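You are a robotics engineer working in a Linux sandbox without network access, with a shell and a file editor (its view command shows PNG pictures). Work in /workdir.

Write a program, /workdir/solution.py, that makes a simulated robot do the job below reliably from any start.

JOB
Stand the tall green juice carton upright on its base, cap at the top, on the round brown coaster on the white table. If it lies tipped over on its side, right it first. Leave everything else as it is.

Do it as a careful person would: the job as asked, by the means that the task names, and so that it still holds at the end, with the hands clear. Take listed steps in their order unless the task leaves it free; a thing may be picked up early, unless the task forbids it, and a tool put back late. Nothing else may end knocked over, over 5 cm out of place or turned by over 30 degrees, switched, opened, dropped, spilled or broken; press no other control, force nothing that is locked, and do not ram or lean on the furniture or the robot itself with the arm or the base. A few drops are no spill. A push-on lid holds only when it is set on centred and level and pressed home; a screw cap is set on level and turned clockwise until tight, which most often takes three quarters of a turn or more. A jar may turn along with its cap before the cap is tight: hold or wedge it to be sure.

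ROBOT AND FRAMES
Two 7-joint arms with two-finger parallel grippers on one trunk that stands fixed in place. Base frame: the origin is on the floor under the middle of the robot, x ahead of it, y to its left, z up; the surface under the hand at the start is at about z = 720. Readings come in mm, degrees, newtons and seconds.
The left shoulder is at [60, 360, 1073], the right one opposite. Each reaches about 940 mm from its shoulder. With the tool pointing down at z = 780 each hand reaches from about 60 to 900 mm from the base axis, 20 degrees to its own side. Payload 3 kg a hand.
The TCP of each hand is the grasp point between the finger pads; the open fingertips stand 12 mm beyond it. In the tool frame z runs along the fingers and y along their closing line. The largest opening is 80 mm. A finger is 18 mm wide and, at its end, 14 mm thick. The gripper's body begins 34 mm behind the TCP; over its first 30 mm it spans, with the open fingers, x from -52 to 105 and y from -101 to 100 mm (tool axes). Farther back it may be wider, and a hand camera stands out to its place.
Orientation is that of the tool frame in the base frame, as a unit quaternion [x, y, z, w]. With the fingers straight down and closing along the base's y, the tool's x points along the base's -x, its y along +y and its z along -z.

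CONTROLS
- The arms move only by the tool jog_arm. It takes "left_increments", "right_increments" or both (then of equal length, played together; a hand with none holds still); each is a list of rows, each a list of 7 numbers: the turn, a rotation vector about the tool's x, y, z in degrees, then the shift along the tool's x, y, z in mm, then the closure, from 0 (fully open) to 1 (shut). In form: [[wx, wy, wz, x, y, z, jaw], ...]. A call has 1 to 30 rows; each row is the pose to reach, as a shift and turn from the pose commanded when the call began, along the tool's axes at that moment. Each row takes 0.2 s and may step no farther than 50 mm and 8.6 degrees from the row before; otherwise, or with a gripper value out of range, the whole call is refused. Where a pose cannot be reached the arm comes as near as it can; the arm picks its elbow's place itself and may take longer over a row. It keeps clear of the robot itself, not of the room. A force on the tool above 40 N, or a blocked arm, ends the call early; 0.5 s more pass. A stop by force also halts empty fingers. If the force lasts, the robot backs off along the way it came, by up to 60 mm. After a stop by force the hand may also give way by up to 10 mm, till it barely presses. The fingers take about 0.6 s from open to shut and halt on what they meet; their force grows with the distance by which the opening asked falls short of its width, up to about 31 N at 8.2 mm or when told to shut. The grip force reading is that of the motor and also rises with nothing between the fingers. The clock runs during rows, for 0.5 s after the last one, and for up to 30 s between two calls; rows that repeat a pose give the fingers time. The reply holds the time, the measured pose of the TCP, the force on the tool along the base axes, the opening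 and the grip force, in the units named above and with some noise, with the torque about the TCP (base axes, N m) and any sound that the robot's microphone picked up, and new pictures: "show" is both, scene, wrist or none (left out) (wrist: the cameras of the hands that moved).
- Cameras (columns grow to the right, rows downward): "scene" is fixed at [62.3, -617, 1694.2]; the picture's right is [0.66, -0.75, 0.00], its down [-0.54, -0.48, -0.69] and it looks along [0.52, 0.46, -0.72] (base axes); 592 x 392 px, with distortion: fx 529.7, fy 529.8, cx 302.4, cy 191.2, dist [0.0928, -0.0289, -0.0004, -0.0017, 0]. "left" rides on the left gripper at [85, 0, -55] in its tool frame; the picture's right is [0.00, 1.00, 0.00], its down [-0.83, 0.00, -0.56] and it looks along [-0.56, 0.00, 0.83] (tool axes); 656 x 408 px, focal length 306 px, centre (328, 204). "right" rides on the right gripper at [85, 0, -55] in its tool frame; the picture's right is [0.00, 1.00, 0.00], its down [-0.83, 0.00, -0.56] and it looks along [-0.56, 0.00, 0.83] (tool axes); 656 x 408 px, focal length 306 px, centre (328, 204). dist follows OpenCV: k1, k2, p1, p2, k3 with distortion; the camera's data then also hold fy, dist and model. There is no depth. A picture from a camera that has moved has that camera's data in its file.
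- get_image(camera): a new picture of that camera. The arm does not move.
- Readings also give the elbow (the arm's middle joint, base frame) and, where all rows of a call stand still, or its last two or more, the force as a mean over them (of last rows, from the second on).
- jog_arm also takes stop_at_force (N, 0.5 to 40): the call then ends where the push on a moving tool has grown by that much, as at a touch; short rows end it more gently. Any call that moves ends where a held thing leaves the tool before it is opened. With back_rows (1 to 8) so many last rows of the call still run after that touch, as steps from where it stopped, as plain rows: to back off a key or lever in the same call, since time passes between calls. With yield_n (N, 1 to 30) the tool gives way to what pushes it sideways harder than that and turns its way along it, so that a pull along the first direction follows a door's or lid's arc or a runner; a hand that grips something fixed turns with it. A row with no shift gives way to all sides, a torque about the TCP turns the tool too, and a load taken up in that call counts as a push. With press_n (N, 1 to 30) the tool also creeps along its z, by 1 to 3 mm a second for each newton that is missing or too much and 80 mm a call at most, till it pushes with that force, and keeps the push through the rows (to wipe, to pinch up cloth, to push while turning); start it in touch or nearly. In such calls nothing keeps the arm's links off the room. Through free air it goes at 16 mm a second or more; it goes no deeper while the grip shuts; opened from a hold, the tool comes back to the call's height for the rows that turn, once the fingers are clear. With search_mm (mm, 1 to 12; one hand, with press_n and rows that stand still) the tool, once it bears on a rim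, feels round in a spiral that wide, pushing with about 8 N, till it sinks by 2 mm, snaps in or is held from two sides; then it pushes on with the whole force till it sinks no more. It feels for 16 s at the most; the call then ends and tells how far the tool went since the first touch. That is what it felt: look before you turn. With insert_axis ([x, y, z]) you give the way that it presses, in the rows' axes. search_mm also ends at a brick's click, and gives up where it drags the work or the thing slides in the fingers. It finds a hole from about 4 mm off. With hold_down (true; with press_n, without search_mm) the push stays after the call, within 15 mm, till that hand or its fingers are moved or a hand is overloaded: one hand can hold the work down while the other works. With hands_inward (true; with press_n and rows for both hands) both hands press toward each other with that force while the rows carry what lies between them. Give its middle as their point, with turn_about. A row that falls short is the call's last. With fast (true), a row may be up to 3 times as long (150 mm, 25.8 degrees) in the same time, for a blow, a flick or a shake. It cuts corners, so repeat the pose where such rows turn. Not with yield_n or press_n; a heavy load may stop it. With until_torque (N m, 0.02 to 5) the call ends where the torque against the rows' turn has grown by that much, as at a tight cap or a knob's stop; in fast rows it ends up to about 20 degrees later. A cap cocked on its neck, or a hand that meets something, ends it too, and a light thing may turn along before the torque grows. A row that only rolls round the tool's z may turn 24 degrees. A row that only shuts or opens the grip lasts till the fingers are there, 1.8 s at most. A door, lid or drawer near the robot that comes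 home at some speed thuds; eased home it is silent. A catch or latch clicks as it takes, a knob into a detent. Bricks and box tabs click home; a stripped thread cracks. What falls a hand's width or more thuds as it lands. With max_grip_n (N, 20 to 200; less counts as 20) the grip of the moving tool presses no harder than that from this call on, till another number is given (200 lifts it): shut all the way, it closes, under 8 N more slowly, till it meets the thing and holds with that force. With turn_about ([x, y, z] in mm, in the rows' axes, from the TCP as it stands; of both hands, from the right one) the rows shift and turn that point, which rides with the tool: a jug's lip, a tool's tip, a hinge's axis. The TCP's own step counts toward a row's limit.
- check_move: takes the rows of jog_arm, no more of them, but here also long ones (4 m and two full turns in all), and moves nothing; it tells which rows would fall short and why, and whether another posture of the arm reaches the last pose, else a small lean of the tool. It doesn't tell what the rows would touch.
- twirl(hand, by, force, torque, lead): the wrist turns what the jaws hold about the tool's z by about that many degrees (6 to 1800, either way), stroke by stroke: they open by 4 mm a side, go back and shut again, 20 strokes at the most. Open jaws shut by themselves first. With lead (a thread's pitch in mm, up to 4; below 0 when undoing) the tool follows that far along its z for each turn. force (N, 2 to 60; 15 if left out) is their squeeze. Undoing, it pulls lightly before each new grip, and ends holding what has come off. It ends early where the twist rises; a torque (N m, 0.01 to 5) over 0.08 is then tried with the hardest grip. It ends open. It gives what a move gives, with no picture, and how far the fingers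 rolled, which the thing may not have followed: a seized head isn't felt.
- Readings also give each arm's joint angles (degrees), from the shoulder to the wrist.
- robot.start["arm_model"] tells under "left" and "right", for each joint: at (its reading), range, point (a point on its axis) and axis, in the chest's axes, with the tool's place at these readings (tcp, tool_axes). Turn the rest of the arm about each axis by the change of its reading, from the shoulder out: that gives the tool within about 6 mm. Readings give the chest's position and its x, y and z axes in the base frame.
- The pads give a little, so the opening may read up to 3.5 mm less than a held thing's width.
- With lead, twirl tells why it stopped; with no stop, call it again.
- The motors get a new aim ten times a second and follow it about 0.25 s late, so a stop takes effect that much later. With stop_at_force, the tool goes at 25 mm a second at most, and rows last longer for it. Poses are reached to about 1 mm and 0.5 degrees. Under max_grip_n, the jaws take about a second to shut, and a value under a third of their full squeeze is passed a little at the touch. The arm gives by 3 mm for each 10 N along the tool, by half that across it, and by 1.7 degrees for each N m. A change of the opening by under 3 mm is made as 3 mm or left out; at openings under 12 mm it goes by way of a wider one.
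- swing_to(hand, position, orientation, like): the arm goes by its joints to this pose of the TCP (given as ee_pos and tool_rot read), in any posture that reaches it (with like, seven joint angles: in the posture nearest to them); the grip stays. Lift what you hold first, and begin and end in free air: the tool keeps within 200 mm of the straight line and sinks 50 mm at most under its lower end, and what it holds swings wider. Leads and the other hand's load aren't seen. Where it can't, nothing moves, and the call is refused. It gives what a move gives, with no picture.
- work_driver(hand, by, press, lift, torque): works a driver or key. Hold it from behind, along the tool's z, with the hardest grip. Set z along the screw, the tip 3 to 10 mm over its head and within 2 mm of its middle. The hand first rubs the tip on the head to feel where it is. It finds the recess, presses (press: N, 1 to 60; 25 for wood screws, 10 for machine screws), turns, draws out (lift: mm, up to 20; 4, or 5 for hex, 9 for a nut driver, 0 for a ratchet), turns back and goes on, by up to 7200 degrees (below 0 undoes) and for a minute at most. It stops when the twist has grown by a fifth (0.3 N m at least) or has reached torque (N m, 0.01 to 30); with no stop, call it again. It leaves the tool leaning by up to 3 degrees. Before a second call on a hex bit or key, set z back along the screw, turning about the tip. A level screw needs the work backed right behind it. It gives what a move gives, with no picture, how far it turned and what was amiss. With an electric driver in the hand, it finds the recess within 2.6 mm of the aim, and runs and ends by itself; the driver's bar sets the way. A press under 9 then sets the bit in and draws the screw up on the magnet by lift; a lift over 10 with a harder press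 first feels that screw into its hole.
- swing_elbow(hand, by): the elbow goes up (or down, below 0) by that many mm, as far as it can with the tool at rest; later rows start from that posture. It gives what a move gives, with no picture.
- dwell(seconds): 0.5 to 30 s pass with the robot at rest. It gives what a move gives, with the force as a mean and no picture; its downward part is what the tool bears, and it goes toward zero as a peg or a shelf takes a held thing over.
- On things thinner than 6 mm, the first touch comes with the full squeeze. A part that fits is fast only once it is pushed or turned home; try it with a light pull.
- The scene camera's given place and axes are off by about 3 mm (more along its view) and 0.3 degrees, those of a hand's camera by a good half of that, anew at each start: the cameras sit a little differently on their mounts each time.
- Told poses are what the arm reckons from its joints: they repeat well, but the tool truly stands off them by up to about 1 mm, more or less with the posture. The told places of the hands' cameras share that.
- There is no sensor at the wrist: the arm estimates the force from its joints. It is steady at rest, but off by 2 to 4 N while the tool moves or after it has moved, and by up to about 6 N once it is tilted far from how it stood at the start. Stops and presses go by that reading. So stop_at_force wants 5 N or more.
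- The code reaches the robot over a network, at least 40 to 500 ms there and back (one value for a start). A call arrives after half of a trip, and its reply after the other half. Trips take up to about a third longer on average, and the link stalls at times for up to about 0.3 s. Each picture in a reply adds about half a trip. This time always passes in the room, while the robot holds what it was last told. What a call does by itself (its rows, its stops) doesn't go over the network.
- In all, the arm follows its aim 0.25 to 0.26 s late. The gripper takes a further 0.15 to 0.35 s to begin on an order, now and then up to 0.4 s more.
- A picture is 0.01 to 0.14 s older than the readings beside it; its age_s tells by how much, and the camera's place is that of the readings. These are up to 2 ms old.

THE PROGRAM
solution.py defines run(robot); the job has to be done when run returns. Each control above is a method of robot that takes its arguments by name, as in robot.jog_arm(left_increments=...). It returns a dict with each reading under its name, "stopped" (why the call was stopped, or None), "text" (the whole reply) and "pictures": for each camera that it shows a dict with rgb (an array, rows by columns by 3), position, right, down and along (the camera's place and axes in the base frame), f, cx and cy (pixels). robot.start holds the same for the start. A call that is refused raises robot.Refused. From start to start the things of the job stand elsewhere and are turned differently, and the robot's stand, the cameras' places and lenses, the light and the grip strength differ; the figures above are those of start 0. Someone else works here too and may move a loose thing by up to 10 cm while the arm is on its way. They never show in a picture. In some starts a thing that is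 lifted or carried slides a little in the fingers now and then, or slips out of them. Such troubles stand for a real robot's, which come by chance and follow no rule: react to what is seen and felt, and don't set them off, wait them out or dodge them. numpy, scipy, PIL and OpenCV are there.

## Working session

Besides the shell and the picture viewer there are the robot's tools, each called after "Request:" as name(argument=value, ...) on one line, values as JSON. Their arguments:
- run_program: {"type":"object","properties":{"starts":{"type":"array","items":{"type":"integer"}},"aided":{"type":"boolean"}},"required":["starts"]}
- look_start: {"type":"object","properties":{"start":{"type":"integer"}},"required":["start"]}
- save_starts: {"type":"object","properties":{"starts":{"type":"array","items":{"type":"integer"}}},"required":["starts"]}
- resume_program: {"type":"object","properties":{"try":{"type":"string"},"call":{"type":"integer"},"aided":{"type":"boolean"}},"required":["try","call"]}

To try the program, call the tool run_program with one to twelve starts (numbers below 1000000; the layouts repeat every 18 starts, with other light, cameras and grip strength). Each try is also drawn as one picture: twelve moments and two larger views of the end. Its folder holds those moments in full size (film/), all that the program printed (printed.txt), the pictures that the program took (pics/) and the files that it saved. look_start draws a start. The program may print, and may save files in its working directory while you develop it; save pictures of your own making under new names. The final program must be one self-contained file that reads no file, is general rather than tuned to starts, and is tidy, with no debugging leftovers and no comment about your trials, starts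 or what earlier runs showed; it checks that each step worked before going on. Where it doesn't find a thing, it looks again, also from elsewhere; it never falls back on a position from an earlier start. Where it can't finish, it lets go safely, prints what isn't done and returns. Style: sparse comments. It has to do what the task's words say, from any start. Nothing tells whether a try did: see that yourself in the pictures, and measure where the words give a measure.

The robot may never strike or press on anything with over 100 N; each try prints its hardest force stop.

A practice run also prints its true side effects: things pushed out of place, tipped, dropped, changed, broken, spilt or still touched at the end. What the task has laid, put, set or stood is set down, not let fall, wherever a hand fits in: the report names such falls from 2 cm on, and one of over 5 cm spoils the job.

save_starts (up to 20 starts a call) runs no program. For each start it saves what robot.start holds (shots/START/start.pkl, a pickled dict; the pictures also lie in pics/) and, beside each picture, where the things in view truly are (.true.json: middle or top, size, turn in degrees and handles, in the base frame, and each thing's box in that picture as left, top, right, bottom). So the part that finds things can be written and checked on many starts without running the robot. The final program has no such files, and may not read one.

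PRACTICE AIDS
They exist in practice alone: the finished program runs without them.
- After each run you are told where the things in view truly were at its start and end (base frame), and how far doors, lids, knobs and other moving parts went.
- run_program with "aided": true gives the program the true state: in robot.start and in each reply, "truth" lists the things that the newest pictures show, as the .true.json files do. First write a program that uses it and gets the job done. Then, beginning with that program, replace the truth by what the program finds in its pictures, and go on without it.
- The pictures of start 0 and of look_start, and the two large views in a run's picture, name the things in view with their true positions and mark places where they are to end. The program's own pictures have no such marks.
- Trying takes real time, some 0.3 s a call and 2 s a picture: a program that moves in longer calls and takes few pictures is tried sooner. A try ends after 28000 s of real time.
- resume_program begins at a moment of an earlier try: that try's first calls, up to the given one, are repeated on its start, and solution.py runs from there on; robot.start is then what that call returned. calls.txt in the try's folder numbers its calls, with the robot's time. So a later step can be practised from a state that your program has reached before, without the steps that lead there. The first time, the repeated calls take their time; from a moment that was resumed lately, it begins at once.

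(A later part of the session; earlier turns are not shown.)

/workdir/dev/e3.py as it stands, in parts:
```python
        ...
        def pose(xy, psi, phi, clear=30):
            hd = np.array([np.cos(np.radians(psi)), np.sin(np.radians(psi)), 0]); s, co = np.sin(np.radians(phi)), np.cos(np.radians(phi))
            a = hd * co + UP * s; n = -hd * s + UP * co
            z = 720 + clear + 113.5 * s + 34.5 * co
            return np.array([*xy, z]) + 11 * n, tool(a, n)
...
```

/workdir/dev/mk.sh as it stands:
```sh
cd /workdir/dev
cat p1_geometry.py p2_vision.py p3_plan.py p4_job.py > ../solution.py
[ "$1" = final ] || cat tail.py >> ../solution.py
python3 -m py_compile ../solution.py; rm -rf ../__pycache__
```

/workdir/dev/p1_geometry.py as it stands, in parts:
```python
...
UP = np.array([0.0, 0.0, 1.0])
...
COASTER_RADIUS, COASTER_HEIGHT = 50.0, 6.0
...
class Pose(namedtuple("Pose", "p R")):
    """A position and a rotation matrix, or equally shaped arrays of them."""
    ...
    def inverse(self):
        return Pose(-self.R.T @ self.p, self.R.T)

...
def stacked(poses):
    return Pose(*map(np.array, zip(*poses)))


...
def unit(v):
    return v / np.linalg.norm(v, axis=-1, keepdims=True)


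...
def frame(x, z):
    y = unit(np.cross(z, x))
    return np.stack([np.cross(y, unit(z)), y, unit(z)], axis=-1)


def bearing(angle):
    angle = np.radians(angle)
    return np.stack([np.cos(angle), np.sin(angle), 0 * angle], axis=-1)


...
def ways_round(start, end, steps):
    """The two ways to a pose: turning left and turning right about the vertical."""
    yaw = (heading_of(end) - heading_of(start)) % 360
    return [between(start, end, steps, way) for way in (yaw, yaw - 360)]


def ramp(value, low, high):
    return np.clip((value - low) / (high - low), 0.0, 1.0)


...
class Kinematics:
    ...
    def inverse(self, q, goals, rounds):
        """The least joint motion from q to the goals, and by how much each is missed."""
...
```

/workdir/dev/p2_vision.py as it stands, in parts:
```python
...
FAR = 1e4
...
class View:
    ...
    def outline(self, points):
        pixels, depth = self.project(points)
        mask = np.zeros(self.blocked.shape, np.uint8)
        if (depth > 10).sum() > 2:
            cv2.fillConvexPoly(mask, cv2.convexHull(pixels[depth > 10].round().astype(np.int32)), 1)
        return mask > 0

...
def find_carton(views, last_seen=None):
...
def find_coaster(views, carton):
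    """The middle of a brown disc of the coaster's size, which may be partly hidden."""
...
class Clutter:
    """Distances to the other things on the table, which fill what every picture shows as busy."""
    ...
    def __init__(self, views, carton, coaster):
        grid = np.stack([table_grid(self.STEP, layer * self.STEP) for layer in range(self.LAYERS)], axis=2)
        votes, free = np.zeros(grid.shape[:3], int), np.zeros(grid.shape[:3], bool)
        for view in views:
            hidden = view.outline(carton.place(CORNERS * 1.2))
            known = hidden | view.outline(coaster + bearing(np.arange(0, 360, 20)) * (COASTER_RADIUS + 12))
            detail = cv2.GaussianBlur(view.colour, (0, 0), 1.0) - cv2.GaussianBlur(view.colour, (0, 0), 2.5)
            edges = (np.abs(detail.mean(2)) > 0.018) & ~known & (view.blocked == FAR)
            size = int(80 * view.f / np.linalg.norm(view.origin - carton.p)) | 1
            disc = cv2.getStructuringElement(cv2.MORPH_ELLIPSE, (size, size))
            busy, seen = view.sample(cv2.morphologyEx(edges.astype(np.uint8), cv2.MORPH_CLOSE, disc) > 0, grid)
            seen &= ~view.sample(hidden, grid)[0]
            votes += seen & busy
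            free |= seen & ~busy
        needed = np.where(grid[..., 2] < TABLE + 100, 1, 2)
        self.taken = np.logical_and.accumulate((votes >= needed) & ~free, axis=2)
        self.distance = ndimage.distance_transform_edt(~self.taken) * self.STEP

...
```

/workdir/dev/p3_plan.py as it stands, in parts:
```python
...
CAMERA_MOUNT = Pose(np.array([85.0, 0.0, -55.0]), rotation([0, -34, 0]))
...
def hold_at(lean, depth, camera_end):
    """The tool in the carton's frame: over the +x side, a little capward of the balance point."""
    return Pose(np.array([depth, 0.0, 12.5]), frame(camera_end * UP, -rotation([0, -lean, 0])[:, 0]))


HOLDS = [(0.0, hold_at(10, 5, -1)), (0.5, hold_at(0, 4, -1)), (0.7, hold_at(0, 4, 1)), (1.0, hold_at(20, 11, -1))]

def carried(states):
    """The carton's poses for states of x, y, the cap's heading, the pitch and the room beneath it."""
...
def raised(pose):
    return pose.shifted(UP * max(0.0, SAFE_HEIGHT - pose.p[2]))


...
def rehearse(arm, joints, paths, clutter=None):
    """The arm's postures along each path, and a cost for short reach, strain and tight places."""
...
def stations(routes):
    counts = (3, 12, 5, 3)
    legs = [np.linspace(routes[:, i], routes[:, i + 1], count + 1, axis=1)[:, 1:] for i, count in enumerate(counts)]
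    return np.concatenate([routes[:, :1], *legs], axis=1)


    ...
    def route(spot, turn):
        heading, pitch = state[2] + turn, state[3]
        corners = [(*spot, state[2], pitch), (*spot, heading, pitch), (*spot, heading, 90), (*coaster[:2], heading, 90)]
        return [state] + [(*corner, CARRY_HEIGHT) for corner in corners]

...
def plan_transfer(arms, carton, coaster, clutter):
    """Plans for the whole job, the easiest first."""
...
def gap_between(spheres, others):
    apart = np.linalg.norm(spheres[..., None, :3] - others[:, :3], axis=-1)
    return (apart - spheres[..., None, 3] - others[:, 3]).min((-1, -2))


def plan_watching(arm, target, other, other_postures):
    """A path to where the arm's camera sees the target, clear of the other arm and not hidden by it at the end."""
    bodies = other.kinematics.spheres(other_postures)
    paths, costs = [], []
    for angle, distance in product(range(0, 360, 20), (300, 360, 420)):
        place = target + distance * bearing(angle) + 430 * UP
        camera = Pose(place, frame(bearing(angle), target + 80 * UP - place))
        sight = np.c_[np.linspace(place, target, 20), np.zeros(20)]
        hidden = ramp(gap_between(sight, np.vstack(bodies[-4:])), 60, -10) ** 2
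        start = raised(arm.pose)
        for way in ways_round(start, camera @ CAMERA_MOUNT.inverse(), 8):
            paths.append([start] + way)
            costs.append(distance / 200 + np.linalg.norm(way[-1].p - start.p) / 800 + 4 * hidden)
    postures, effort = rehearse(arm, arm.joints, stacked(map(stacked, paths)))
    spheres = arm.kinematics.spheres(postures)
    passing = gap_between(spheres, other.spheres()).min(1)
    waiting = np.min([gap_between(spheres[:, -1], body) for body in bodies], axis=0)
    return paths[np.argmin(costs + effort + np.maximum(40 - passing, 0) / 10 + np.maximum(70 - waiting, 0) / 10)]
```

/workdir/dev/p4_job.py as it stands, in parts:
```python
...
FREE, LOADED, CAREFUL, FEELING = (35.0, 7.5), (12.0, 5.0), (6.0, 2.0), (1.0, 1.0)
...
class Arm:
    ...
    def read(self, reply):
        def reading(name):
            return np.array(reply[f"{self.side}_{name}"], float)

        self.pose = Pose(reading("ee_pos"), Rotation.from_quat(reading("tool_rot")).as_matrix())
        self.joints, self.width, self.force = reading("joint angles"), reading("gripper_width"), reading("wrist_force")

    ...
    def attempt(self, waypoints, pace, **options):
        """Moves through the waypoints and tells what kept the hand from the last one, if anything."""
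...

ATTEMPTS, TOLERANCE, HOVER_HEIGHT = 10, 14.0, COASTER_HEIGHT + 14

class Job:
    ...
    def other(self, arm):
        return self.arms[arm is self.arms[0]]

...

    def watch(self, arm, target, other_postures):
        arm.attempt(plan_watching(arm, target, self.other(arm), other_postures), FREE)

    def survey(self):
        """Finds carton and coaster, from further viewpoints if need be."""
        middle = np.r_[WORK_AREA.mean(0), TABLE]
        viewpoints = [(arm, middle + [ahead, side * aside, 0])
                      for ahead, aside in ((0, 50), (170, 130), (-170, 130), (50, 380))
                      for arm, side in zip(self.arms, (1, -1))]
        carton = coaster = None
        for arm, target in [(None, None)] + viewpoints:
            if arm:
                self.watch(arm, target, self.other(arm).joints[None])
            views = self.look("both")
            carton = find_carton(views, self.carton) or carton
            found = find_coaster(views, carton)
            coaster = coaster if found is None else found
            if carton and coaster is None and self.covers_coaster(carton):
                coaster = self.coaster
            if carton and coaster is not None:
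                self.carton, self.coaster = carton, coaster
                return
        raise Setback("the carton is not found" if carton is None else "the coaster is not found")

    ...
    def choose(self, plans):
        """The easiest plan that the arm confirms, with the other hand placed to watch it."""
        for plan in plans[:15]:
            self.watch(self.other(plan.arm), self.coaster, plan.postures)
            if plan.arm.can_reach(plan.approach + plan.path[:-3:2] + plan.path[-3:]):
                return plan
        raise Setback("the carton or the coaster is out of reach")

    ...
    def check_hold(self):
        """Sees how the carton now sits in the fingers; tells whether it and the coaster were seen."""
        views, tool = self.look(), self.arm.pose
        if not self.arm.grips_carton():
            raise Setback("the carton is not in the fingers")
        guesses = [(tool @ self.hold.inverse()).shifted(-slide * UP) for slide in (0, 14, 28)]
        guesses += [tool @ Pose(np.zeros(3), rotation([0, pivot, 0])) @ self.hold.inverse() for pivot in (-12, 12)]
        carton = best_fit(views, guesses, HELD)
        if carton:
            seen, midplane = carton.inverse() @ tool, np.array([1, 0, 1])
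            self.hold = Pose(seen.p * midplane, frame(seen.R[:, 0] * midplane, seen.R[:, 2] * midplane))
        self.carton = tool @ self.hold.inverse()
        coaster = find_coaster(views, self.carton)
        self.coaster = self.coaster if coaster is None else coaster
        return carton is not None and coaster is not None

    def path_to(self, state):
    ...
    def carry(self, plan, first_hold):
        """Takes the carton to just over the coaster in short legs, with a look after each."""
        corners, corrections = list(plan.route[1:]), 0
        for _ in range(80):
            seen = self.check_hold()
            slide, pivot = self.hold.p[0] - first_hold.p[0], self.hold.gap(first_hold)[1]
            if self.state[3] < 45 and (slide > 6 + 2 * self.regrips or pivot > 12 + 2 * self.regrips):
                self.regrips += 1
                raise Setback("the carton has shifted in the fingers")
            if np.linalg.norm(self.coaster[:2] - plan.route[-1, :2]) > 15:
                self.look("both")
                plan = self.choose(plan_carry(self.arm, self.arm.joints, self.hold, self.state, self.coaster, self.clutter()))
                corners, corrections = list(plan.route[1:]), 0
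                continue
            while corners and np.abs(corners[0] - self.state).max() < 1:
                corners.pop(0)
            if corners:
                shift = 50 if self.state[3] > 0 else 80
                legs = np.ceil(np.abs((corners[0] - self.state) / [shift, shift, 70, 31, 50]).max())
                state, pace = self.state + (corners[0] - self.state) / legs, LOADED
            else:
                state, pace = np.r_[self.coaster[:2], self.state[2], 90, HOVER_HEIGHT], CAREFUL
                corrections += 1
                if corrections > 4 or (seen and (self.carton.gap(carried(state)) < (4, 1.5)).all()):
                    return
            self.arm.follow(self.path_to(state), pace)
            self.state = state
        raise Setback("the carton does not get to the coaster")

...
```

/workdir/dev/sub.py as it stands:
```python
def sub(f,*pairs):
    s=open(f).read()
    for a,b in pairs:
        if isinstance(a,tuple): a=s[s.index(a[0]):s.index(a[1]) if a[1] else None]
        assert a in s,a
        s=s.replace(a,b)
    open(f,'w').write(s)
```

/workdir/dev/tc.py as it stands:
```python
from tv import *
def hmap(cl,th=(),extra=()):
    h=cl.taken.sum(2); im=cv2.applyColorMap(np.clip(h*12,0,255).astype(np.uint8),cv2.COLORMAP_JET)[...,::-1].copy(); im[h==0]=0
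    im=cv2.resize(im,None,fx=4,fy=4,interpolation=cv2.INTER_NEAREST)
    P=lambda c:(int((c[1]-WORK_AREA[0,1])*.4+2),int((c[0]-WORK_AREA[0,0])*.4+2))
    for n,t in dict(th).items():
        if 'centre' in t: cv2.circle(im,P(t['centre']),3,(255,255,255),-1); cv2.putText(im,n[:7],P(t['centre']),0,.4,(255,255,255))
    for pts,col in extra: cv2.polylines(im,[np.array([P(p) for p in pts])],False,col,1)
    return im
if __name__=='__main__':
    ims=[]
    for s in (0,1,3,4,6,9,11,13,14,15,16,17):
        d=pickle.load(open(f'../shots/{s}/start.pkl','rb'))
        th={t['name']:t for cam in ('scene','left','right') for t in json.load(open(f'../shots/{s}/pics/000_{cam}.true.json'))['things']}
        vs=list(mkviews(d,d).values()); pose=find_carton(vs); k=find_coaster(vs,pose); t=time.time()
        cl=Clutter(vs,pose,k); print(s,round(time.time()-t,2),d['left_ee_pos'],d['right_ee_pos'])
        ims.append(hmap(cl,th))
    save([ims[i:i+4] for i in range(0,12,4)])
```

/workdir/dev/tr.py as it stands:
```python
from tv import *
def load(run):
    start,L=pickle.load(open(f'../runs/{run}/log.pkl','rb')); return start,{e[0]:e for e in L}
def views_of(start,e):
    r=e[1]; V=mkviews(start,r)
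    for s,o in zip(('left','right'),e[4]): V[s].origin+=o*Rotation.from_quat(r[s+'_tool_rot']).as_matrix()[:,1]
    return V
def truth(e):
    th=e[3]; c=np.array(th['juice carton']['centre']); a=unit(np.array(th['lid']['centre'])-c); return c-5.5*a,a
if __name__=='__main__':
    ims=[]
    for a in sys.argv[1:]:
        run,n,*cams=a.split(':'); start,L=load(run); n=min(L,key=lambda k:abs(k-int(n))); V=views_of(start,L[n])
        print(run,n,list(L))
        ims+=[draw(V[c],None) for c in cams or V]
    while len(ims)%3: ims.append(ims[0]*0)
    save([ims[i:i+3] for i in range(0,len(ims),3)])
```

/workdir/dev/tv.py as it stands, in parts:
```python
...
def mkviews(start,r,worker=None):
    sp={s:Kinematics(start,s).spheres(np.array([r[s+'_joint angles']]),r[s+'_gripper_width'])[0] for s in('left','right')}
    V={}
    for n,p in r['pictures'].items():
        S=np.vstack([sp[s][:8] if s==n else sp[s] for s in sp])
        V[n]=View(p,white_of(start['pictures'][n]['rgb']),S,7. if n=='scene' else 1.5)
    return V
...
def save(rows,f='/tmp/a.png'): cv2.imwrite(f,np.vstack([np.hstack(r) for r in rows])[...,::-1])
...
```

View /tmp/a.png

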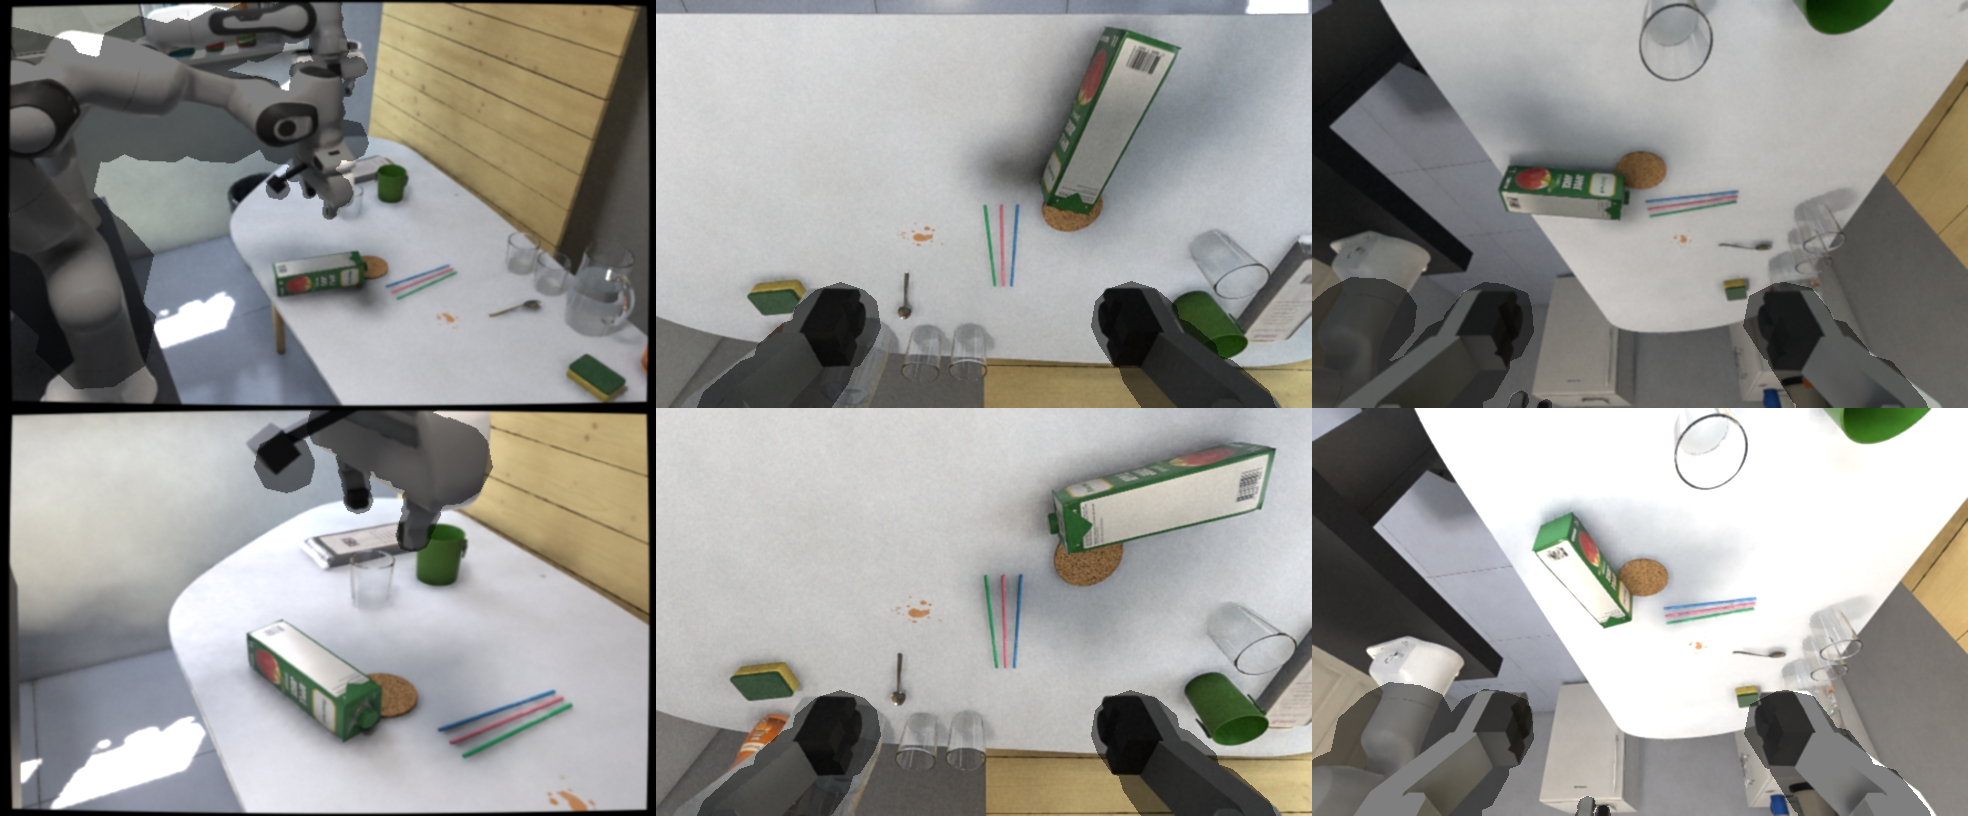

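```bash
cd /workdir/dev; cat > tt.py <<'E'
from tr import *
for run in sys.argv[1:]:
    start,L=load(run); print(run); base={}
    for n,e in L.items():
        r=e[1]
        for s in('left','right'):
            if 60<r[s+'_gripper_width']<70:
                c,a=truth(e); R=Rotation.from_quat(r[s+'_tool_rot']).as_matrix(); p=np.array(r[s+'_ee_pos'])
                h=unit(a*[1,1,0]) if abs(a[2])<.95 else None
                if h is None: continue
                ax=np.cross(UP,h); T=np.array(r[s+'_torque'])@ax*1000; F=r[s+'_wrist_force'][2]
                print(f' {n}{s[0]} pitch {np.degrees(np.arcsin(a[2])):.0f} z {c[2]:.0f} s {(p-c)@a:.1f} centre ahead {(c-p)@h:.1f} T {T:.0f} Fz {F} -> com ahead {T/10.5:.1f}')
E
python3 tt.py 008_start0 008_start2 008_start1 | head -60
```

```text
008_start0
 11r pitch 0 z 754 s 9.1 centre ahead -9.1 T 10 Fz 1.9 -> com ahead 1.0
 13r pitch -0 z 783 s 9.0 centre ahead -9.0 T 80 Fz -9.3 -> com ahead 7.6
 15r pitch -1 z 786 s 8.7 centre ahead -8.7 T 80 Fz -9.2 -> com ahead 7.6
 17r pitch 0 z 785 s 8.5 centre ahead -8.5 T 129 Fz -9.2 -> com ahead 12.3
 19r pitch 0 z 786 s 8.6 centre ahead -8.6 T 60 Fz -8.8 -> com ahead 5.7
 21r pitch 0 z 785 s 8.9 centre ahead -8.9 T 89 Fz -8.7 -> com ahead 8.5
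 23r pitch 31 z 837 s 9.2 centre ahead -5.4 T -232 Fz -8.6 -> com ahead -22.1
 25r pitch 61 z 865 s 9.4 centre ahead -0.2 T 155 Fz -7.6 -> com ahead 14.8
008_start2
 11r pitch 0 z 754 s 11.2 centre ahead -11.2 T -110 Fz 0.3 -> com ahead -10.5
 13r pitch 0 z 783 s 11.5 centre ahead -11.5 T 10 Fz -9.3 -> com ahead 1.0
 15r pitch 3 z 785 s 10.6 centre ahead -10.4 T 0 Fz -8.6 -> com ahead 0.0
 17r pitch 1 z 785 s 11.1 centre ahead -11.1 T -30 Fz -9.2 -> com ahead -2.9
 19r pitch 1 z 784 s 11.1 centre ahead -11.0 T -110 Fz -8.5 -> com ahead -10.5
 21r pitch 1 z 784 s 11.2 centre ahead -11.1 T -257 Fz -8.2 -> com ahead -24.4
 23r pitch 30 z 836 s 11.0 centre ahead -7.3 T -318 Fz -11.7 -> com ahead -30.3
 25r pitch 61 z 864 s 11.1 centre ahead -1.4 T -526 Fz -11.6 -> com ahead -50.1
008_start1
 11r pitch 0 z 754 s 16.0 centre ahead -16.0 T 150 Fz 0.4 -> com ahead 14.3
 13r pitch -0 z 783 s 16.3 centre ahead -16.4 T 70 Fz -10.5 -> com ahead 6.7
 15r pitch 14 z 781 s 17.8 centre ahead -15.8 T 329 Fz -7.0 -> com ahead 31.4
 17r pitch 7 z 782 s 18.1 centre ahead -17.3 T 70 Fz -9.9 -> com ahead 6.7
 40r pitch 0 z 754 s 11.0 centre ahead -11.0 T 100 Fz 1.2 -> com ahead 9.5
 42r pitch 0 z 784 s 10.9 centre ahead -10.9 T 50 Fz -9.5 -> com ahead 4.7
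 44r pitch 0 z 784 s 10.8 centre ahead -10.8 T 110 Fz -9.8 -> com ahead 10.5
 46r pitch 0 z 784 s 11.0 centre ahead -11.0 T 130 Fz -9.6 -> com ahead 12.4
 48r pitch 0 z 784 s 11.2 centre ahead -11.2 T -76 Fz -9.8 -> com ahead -7.2
 50r pitch 44 z 834 s 12.4 centre ahead -6.2 T 134 Fz -9.2 -> com ahead 12.8
 72r pitch 1 z 757 s 13.0 centre ahead -12.9 T 118 Fz 0.4 -> com ahead 11.2
 74r pitch 1 z 787 s 12.1 centre ahead -12.0 T -96 Fz -9.8 -> com ahead -9.2
 76r pitch 0 z 784 s 13.3 centre ahead -13.3 T -29 Fz -8.6 -> com ahead -2.8
 78r pitch 0 z 784 s 12.4 centre ahead -12.4 T -3 Fz -10.2 -> com ahead -0.3
 80r pitch 0 z 784 s 12.3 centre ahead -12.3 T -55 Fz -8.6 -> com ahead -5.3
 82r pitch -1 z 784 s 12.5 centre ahead -12.6 T -59 Fz -9.1 -> com ahead -5.6
 84r pitch 45 z 832 s 14.8 centre ahead -7.2 T 179 Fz -9.7 -> com ahead 17.1
 111r pitch 0 z 754 s 13.1 centre ahead -13.1 T 179 Fz 0.8 -> com ahead 17.1
 113r pitch 0 z 783 s 13.3 centre ahead -13.3 T 10 Fz -9.4 -> com ahead 0.9
 115r pitch -0 z 785 s 13.1 centre ahead -13.1 T 110 Fz -8.1 -> com ahead 10.5
 117r pitch 0 z 783 s 13.2 centre ahead -13.2 T 165 Fz -9.8 -> com ahead 15.7
 119r pitch 0 z 784 s 12.4 centre ahead -12.4 T 88 Fz -9.5 -> com ahead 8.4
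 121r pitch 47 z 833 s 14.6 centre ahead -6.1 T 52 Fz -8.8 -> com ahead 4.9
 123r pitch 63 z 861 s 16.8 centre ahead -1.5 T 111 Fz -8.7 -> com ahead 10.6
```

```bash
cd /workdir/dev; python3 tr.py 008_start5:31:left 008_start0:29:left 008_start2:33:left 008_start1:135:left 008_start5:99:scene 008_start0:99:scene| cut -c1-60
```

```text
008_start5 31 [1, 5, 7, 9, 11, 13, 15, 17, 19, 21, 23, 25, 2
008_start0 29 [1, 5, 7, 9, 11, 13, 15, 17, 19, 21, 23, 25, 2
008_start2 31 [1, 5, 7, 9, 11, 13, 15, 17, 19, 21, 23, 25, 2
008_start1 133 [1, 5, 7, 9, 11, 13, 15, 17, 30, 34, 36, 38, 
008_start5 41 [1, 5, 7, 9, 11, 13, 15, 17, 19, 21, 23, 25, 2
008_start0 37 [1, 5, 7, 9, 11, 13, 15, 17, 19, 21, 23, 25, 2
```

View /tmp/a.png

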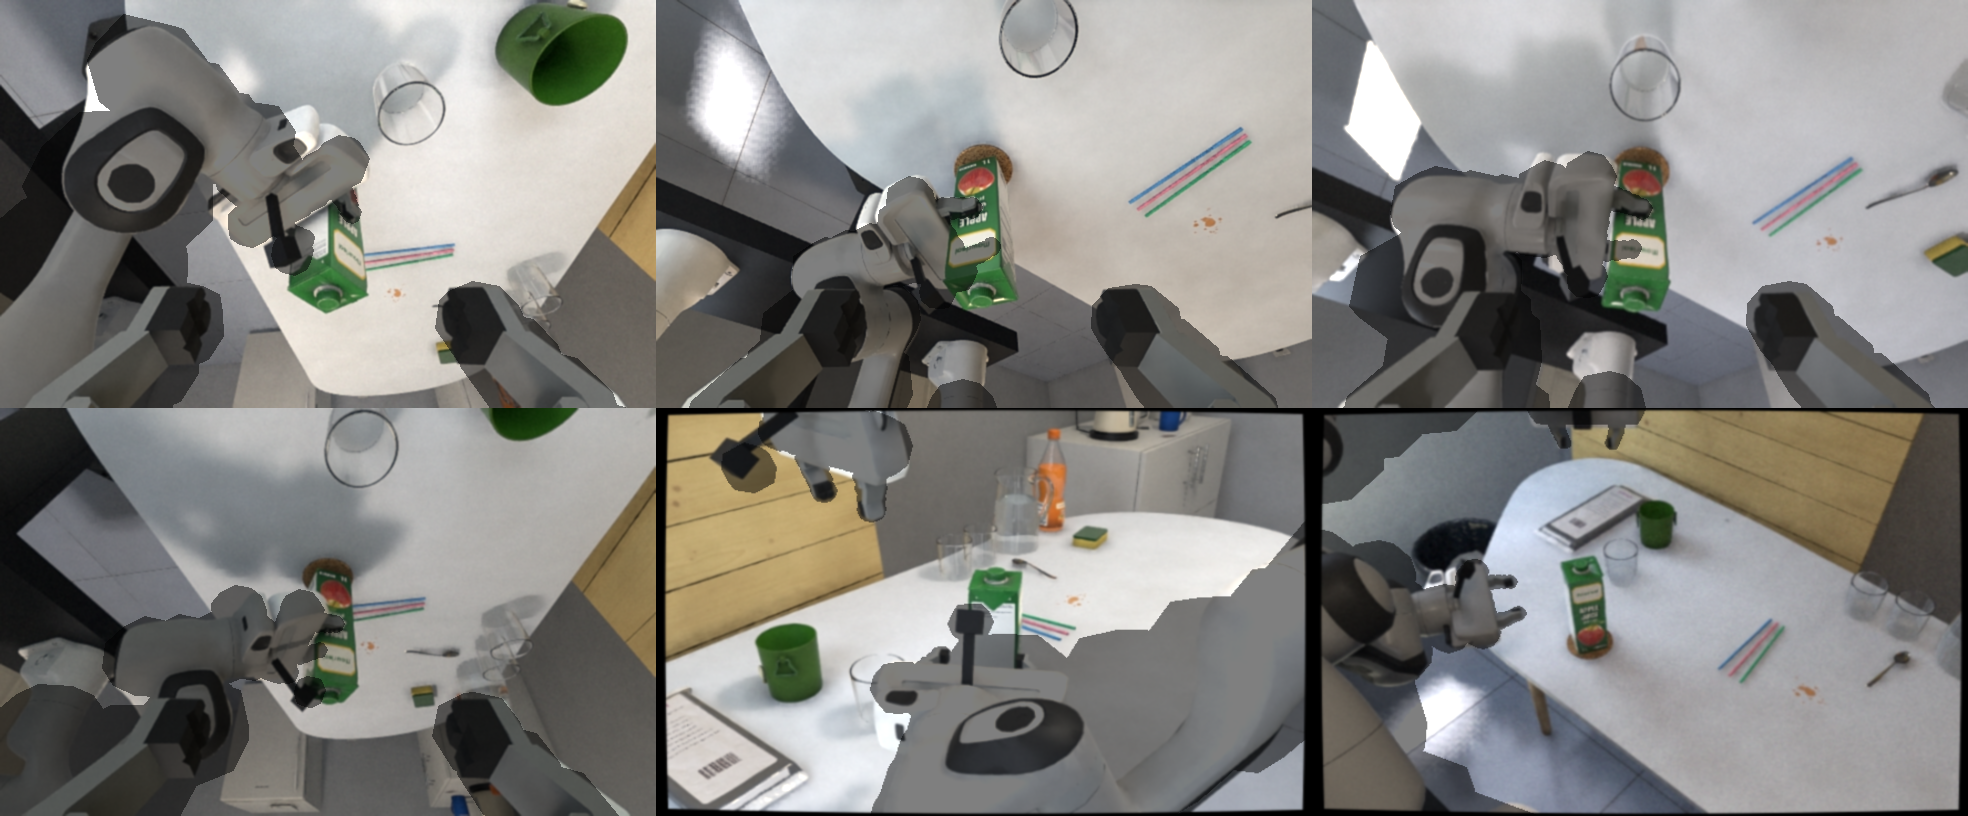

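```bash
cd /workdir/dev; cat sub.py; cat > ed.py <<'E'
from sub import sub
sub('p2_vision.py',
('''            known = hidden | view.outline(coaster + bearing(np.arange(0, 360, 20)) * (COASTER_RADIUS + 12))
''','''            known = hidden | view.outline(coaster + bearing(np.arange(0, 360, 20)) * (COASTER_RADIUS + 8))
            known = ndimage.binary_dilation(known | (view.blocked < FAR), iterations=6)
'''),
('''(np.abs(detail.mean(2)) > 0.018) & ~known & (view.blocked == FAR)''','''(np.abs(detail.mean(2)) > 0.018) & ~known'''))
s=open('p3_plan.py').read()
s=s[:s.index('def plan_watching')]+'''class Lookouts:
    """Paths that bring an arm's camera to places round a target."""

    def __init__(self, arm, target, other):
        self.other, self.paths, sights, costs = other, [], [], []
        start = raised(arm.pose)
        for angle, (distance, height) in product(range(0, 360, 20), ((240, 430), (300, 430), (360, 430), (420, 430))):
            place = target + distance * bearing(angle) + height * UP
            camera = Pose(place, frame(bearing(angle), target + 80 * UP - place))
            rim = target + COASTER_RADIUS * bearing(angle + np.arange(-60, 61, 30))
            for way in ways_round(start, camera @ CAMERA_MOUNT.inverse(), 8):
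                self.paths.append([start] + way)
                sights.append(np.dstack([np.linspace(place, rim, 20, axis=1), np.zeros((len(rim), 20))]))
                costs.append(abs(distance - 300) / 150 + np.linalg.norm(way[-1].p - start.p) / 800)
        postures, effort = rehearse(arm, arm.joints, stacked(map(stacked, self.paths)))
        spheres = arm.kinematics.spheres(postures)
        self.sights, self.spheres = np.array(sights), spheres[:, -1]
        self.costs = costs + effort + np.maximum(40 - gap_between(spheres, other.spheres()).min(1), 0) / 10

    def best(self, postures):
        """Cost and path of the lookout that is clear of the other arm's postures and not hidden by the last two."""
        bodies = self.other.kinematics.spheres(postures)
        clear = np.min([gap_between(self.spheres, body) for body in bodies], axis=0)
        hidden = np.mean([ramp(gap_between(self.sights, body), 20, -10).mean(1) for body in bodies[-2:]], axis=0)
        costs = self.costs + np.maximum(70 - clear, 0) / 10 + 6 * hidden
        return costs.min(), self.paths[costs.argmin()]
'''
s=s.replace("np.array([depth, 0.0, 12.5])","np.array([depth, 0.0, 11.0])").replace("over the +x side, a little capward of the balance point","over the +x side, at the balance point")
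s=s.replace("for angle, (distance, height) in product(range(0, 360, 20), ((240, 430), (300, 430), (360, 430), (420, 430))):","for angle, distance in product(range(0, 360, 20), (240, 300, 360, 420)):").replace("+ height * UP\n            camera","+ 430 * UP\n            camera")
open('p3_plan.py','w').write(s)
sub('p4_job.py',
('''    def watch(self, arm, target, other_postures):
        arm.attempt(plan_watching(arm, target, self.other(arm), other_postures), FREE)

''',''),
('''                self.watch(arm, target, self.other(arm).joints[None])
''','''                other = self.other(arm)
                arm.attempt(Lookouts(arm, target, other).best(other.joints[None])[1], FREE)
'''),
('''        for plan in plans[:15]:
            self.watch(self.other(plan.arm), self.coaster, plan.postures)
''','''        lookouts = {arm: Lookouts(self.other(arm), self.coaster, arm) for arm in {plan.arm for plan in plans}}
        options = [(plan, *lookouts[plan.arm].best(plan.postures)) for plan in plans]
        for plan, _, lookout in sorted(options, key=lambda option: option[0].cost + option[1])[:15]:
            self.other(plan.arm).attempt(lookout, FREE)
'''),
('''            if self.state[3] < 45 and (slide > 6 + 2 * self.regrips or pivot > 12 + 2 * self.regrips):
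''','''            allowed = 7 + 2 * self.regrips
            if (self.state[3] < 45 and slide > allowed) or (self.state[3] == 0 and pivot > allowed):
'''),
('''        """Sees how the carton now sits in the fingers; tells whether it and the coaster were seen."""''','''        """Sees where the coaster is and how the carton now sits in the fingers; tells whether the latter showed."""'''),
('''        return carton is not None and coaster is not None
''','''        return carton is not None
'''),
('ATTEMPTS, TOLERANCE, HOVER_HEIGHT = 10,','ATTEMPTS, TOLERANCE, HOVER_HEIGHT = 14,'))
E
python3 ed.py
cat > tp.py <<'E'
from tc import *
class Fake:
    def __init__(s,d): s.start=d
ims=[]
for s in map(int,sys.argv[1:]):
    d=pickle.load(open(f'../shots/{s}/start.pkl','rb'))
    th={t['name']:t for cam in ('scene','left','right') for t in json.load(open(f'../shots/{s}/pics/000_{cam}.true.json'))['things']}
    vs=list(mkviews(d,d).values()); pose=find_carton(vs); k=find_coaster(vs,pose); t=time.time()
    arms=[Arm(Fake(d),x) for x in('left','right')]
    cl=Clutter(vs,pose,k); plans=plan_transfer(arms,pose,k,cl)
    lo={a:Lookouts(arms[a is arms[0]],k,a) for a in {p.arm for p in plans}}
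    p,c,w=min([(p,*lo[p.arm].best(p.postures)) for p in plans],key=lambda o:o[0].cost+o[1]); L=lo[p.arm]; i=[x is w for x in L.paths].index(True)
    hid=[round(ramp(gap_between(L.sights[i],b),20,-10).mean(),2) for b in p.arm.kinematics.spheres(p.postures[-2:])]
    cam=(w[-1]@CAMERA_MOUNT).p-k
    print(s,'%.1fs'%(time.time()-t),pose.p[:2].round(),k[:2],p.arm.side[0],[i for i,h in enumerate(HOLDS) if h[1] is p.hold],'cost %.1f+%.1f'%(p.cost,c),'spot',(p.route[1,:2]-k[:2]).round(),'head %.0f'%p.route[-1,2],'q6 %.0f q4 %.0f'%(p.postures[:,5].min(),p.postures[:,3].min()),'watch %.0f %.0f'%(np.degrees(np.arctan2(cam[1],cam[0])),np.hypot(*cam[:2])),np.array(hid)*100)
    c=carried(stations(p.route[None]))
    ims.append(hmap(cl,{n:th[n] for n in('coaster','tumbler') if n in th},[(c.place(np.array([[0,0,z]]))[0,:,0],col) for z,col in((-109,(255,255,255)),(128,(0,255,0)))]+[([x.p-250*x.R[:,2] for x in p.path],(255,0,255)),([x.p for x in w],(255,255,0))]))
while len(ims)%4: ims.append(ims[0]*0)
save([ims[i:i+4] for i in range(0,min(12,len(ims)),4)])
E
python3 tp.py $(seq 0 17)
```

```text
def sub(f,*pairs):
    s=open(f).read()
    for a,b in pairs:
        if isinstance(a,tuple): a=s[s.index(a[0]):s.index(a[1]) if a[1] else None]
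        assert a in s,a
        s=s.replace(a,b)
    open(f,'w').write(s)
0 12.1s [810. -71.] [602.  14.] r [3] cost 2.0+0.0 spot [0. 0.] head 105 q6 24 q4 51 watch 100 300 [0. 0.]
1 9.2s [ 810. -122.] [ 722. -200.] r [0] cost 2.2+0.5 spot [-50.  87.] head 90 q6 28 q4 57 watch 120 360 [0. 0.]
2 9.7s [ 711. -120.] [572. -44.] r [0] cost 1.1+0.1 spot [  0. -50.] head 105 q6 21 q4 93 watch 80 300 [0. 0.]
3 9.6s [ 756. -121.] [ 638. -190.] r [0] cost 1.6+0.5 spot [-25.  43.] head 90 q6 24 q4 80 watch 120 360 [0. 0.]
4 10.6s [760. -72.] [532. -54.] r [2] cost 1.5+0.1 spot [ 25. -43.] head -255 q6 25 q4 67 watch 80 300 [0. 0.]
5 9.4s [758. -70.] [638.  -4.] r [2] cost 2.2+1.2 spot [-43. -25.] head -46 q6 34 q4 69 watch 60 300 [32.  0.]
6 10.6s [760. -71.] [ 522. -104.] r [0] cost 0.9+0.1 spot [43. 25.] head 104 q6 21 q4 72 watch 80 300 [0. 0.]
7 12.6s [ 709. -120.] [ 484. -120.] r [0] cost 1.0+0.1 spot [100.   0.] head 105 q6 22 q4 94 watch 100 300 [0. 0.]
8 12.4s [758. -69.] [552. -66.] r [0] cost 1.1+0.1 spot [0. 0.] head 105 q6 21 q4 74 watch 80 300 [0. 0.]
9 12.7s [ 768. -179.] [ 724. -208.] r [3] cost 2.0+0.5 spot [-43.  25.] head 105 q6 32 q4 66 watch 120 360 [0. 0.]
10 12.7s [708. -72.] [538.  -8.] r [2] cost 1.7+0.1 spot [-50.  87.] head 0 q6 29 q4 85 watch 60 300 [0. 0.]
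11 12.0s [ 809. -119.] [ 578. -152.] r [2] cost 1.6+0.1 spot [43. 25.] head -269 q6 30 q4 52 watch 100 300 [0. 0.]
12 12.3s [ 761. -122.] [ 666. -116.] r [3] cost 1.6+0.1 spot [0. 0.] head 120 q6 30 q4 63 watch 100 300 [0. 0.]
13 11.8s [810. -69.] [620. -18.] r [0] cost 0.9+0.1 spot [0. 0.] head 120 q6 29 q4 45 watch 100 300 [0. 0.]
14 10.1s [ 760. -119.] [ 672. -180.] r [3] cost 2.5+0.5 spot [25. 43.] head 75 q6 15 q4 67 watch 120 360 [0. 0.]
15 11.6s [ 711. -121.] [ 552. -120.] r [2] cost 1.8+0.1 spot [0. 0.] head -285 q6 21 q4 90 watch 60 300 [0. 0.]
16 11.9s [707. -72.] [ 488. -122.] l [1] cost 2.2+0.1 spot [50. 87.] head -121 q6 34 q4 49 watch -80 300 [0. 0.]
17 12.1s [ 760. -120.] [608. -38.] r [0] cost 1.1+0.1 spot [  0. -50.] head 105 q6 25 q4 77 watch 80 300 [0. 0.]
```

```bash
cd /workdir/dev; cat > ed.py <<'E'
from sub import sub
sub('p3_plan.py',
('''        self.other, self.paths, sights, costs = other, [], [], []
''','''        paths, sights, costs = [], [], []
'''),
('''                self.paths.append([start] + way)
''','''                paths.append([start] + way)
'''),
('''stacked(map(stacked, self.paths)))
''','''stacked(map(stacked, paths)))
'''),
('''        self.sights, self.spheres = np.array(sights), spheres[:, -1]
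        self.costs = costs + effort + np.maximum(40 - gap_between(spheres, other.spheres()).min(1), 0) / 10
''','''        costs += effort + np.maximum(40 - gap_between(spheres, other.spheres()).min(1), 0) / 10
        easy = np.argsort(costs)[:40]
        self.other, self.paths = other, [paths[i] for i in easy]
        self.costs, self.sights, self.spheres = costs[easy], np.array(sights)[easy], spheres[easy, -1]
'''),
("(0.0, hold_at(10, 5, -1)), (0.5, hold_at(0, 4, -1)), (0.7, hold_at(0, 4, 1)), (1.0, hold_at(20, 11, -1))","(0.0, hold_at(10, 4, -1)), (0.5, hold_at(0, 3, -1)), (0.7, hold_at(0, 3, 1)), (1.0, hold_at(20, 9, -1))"))
E
python3 ed.py; python3 tp.py 0 5 9 16; sh mk.sh
```

```text
0 5.1s [810. -71.] [602.  14.] r [3] cost 2.0+0.0 spot [0. 0.] head 105 q6 24 q4 51 watch 100 300 [0. 0.]
5 5.4s [758. -70.] [638.  -4.] r [2] cost 2.2+1.2 spot [-43. -25.] head -46 q6 34 q4 69 watch 60 300 [32.  0.]
9 5.3s [ 768. -179.] [ 724. -208.] r [3] cost 2.0+0.5 spot [-43.  25.] head 105 q6 32 q4 66 watch 120 360 [0. 0.]
16 5.8s [707. -72.] [ 488. -122.] l [1] cost 1.9+0.1 spot [50. 87.] head -121 q6 33 q4 49 watch -80 300 [0. 0.]
```

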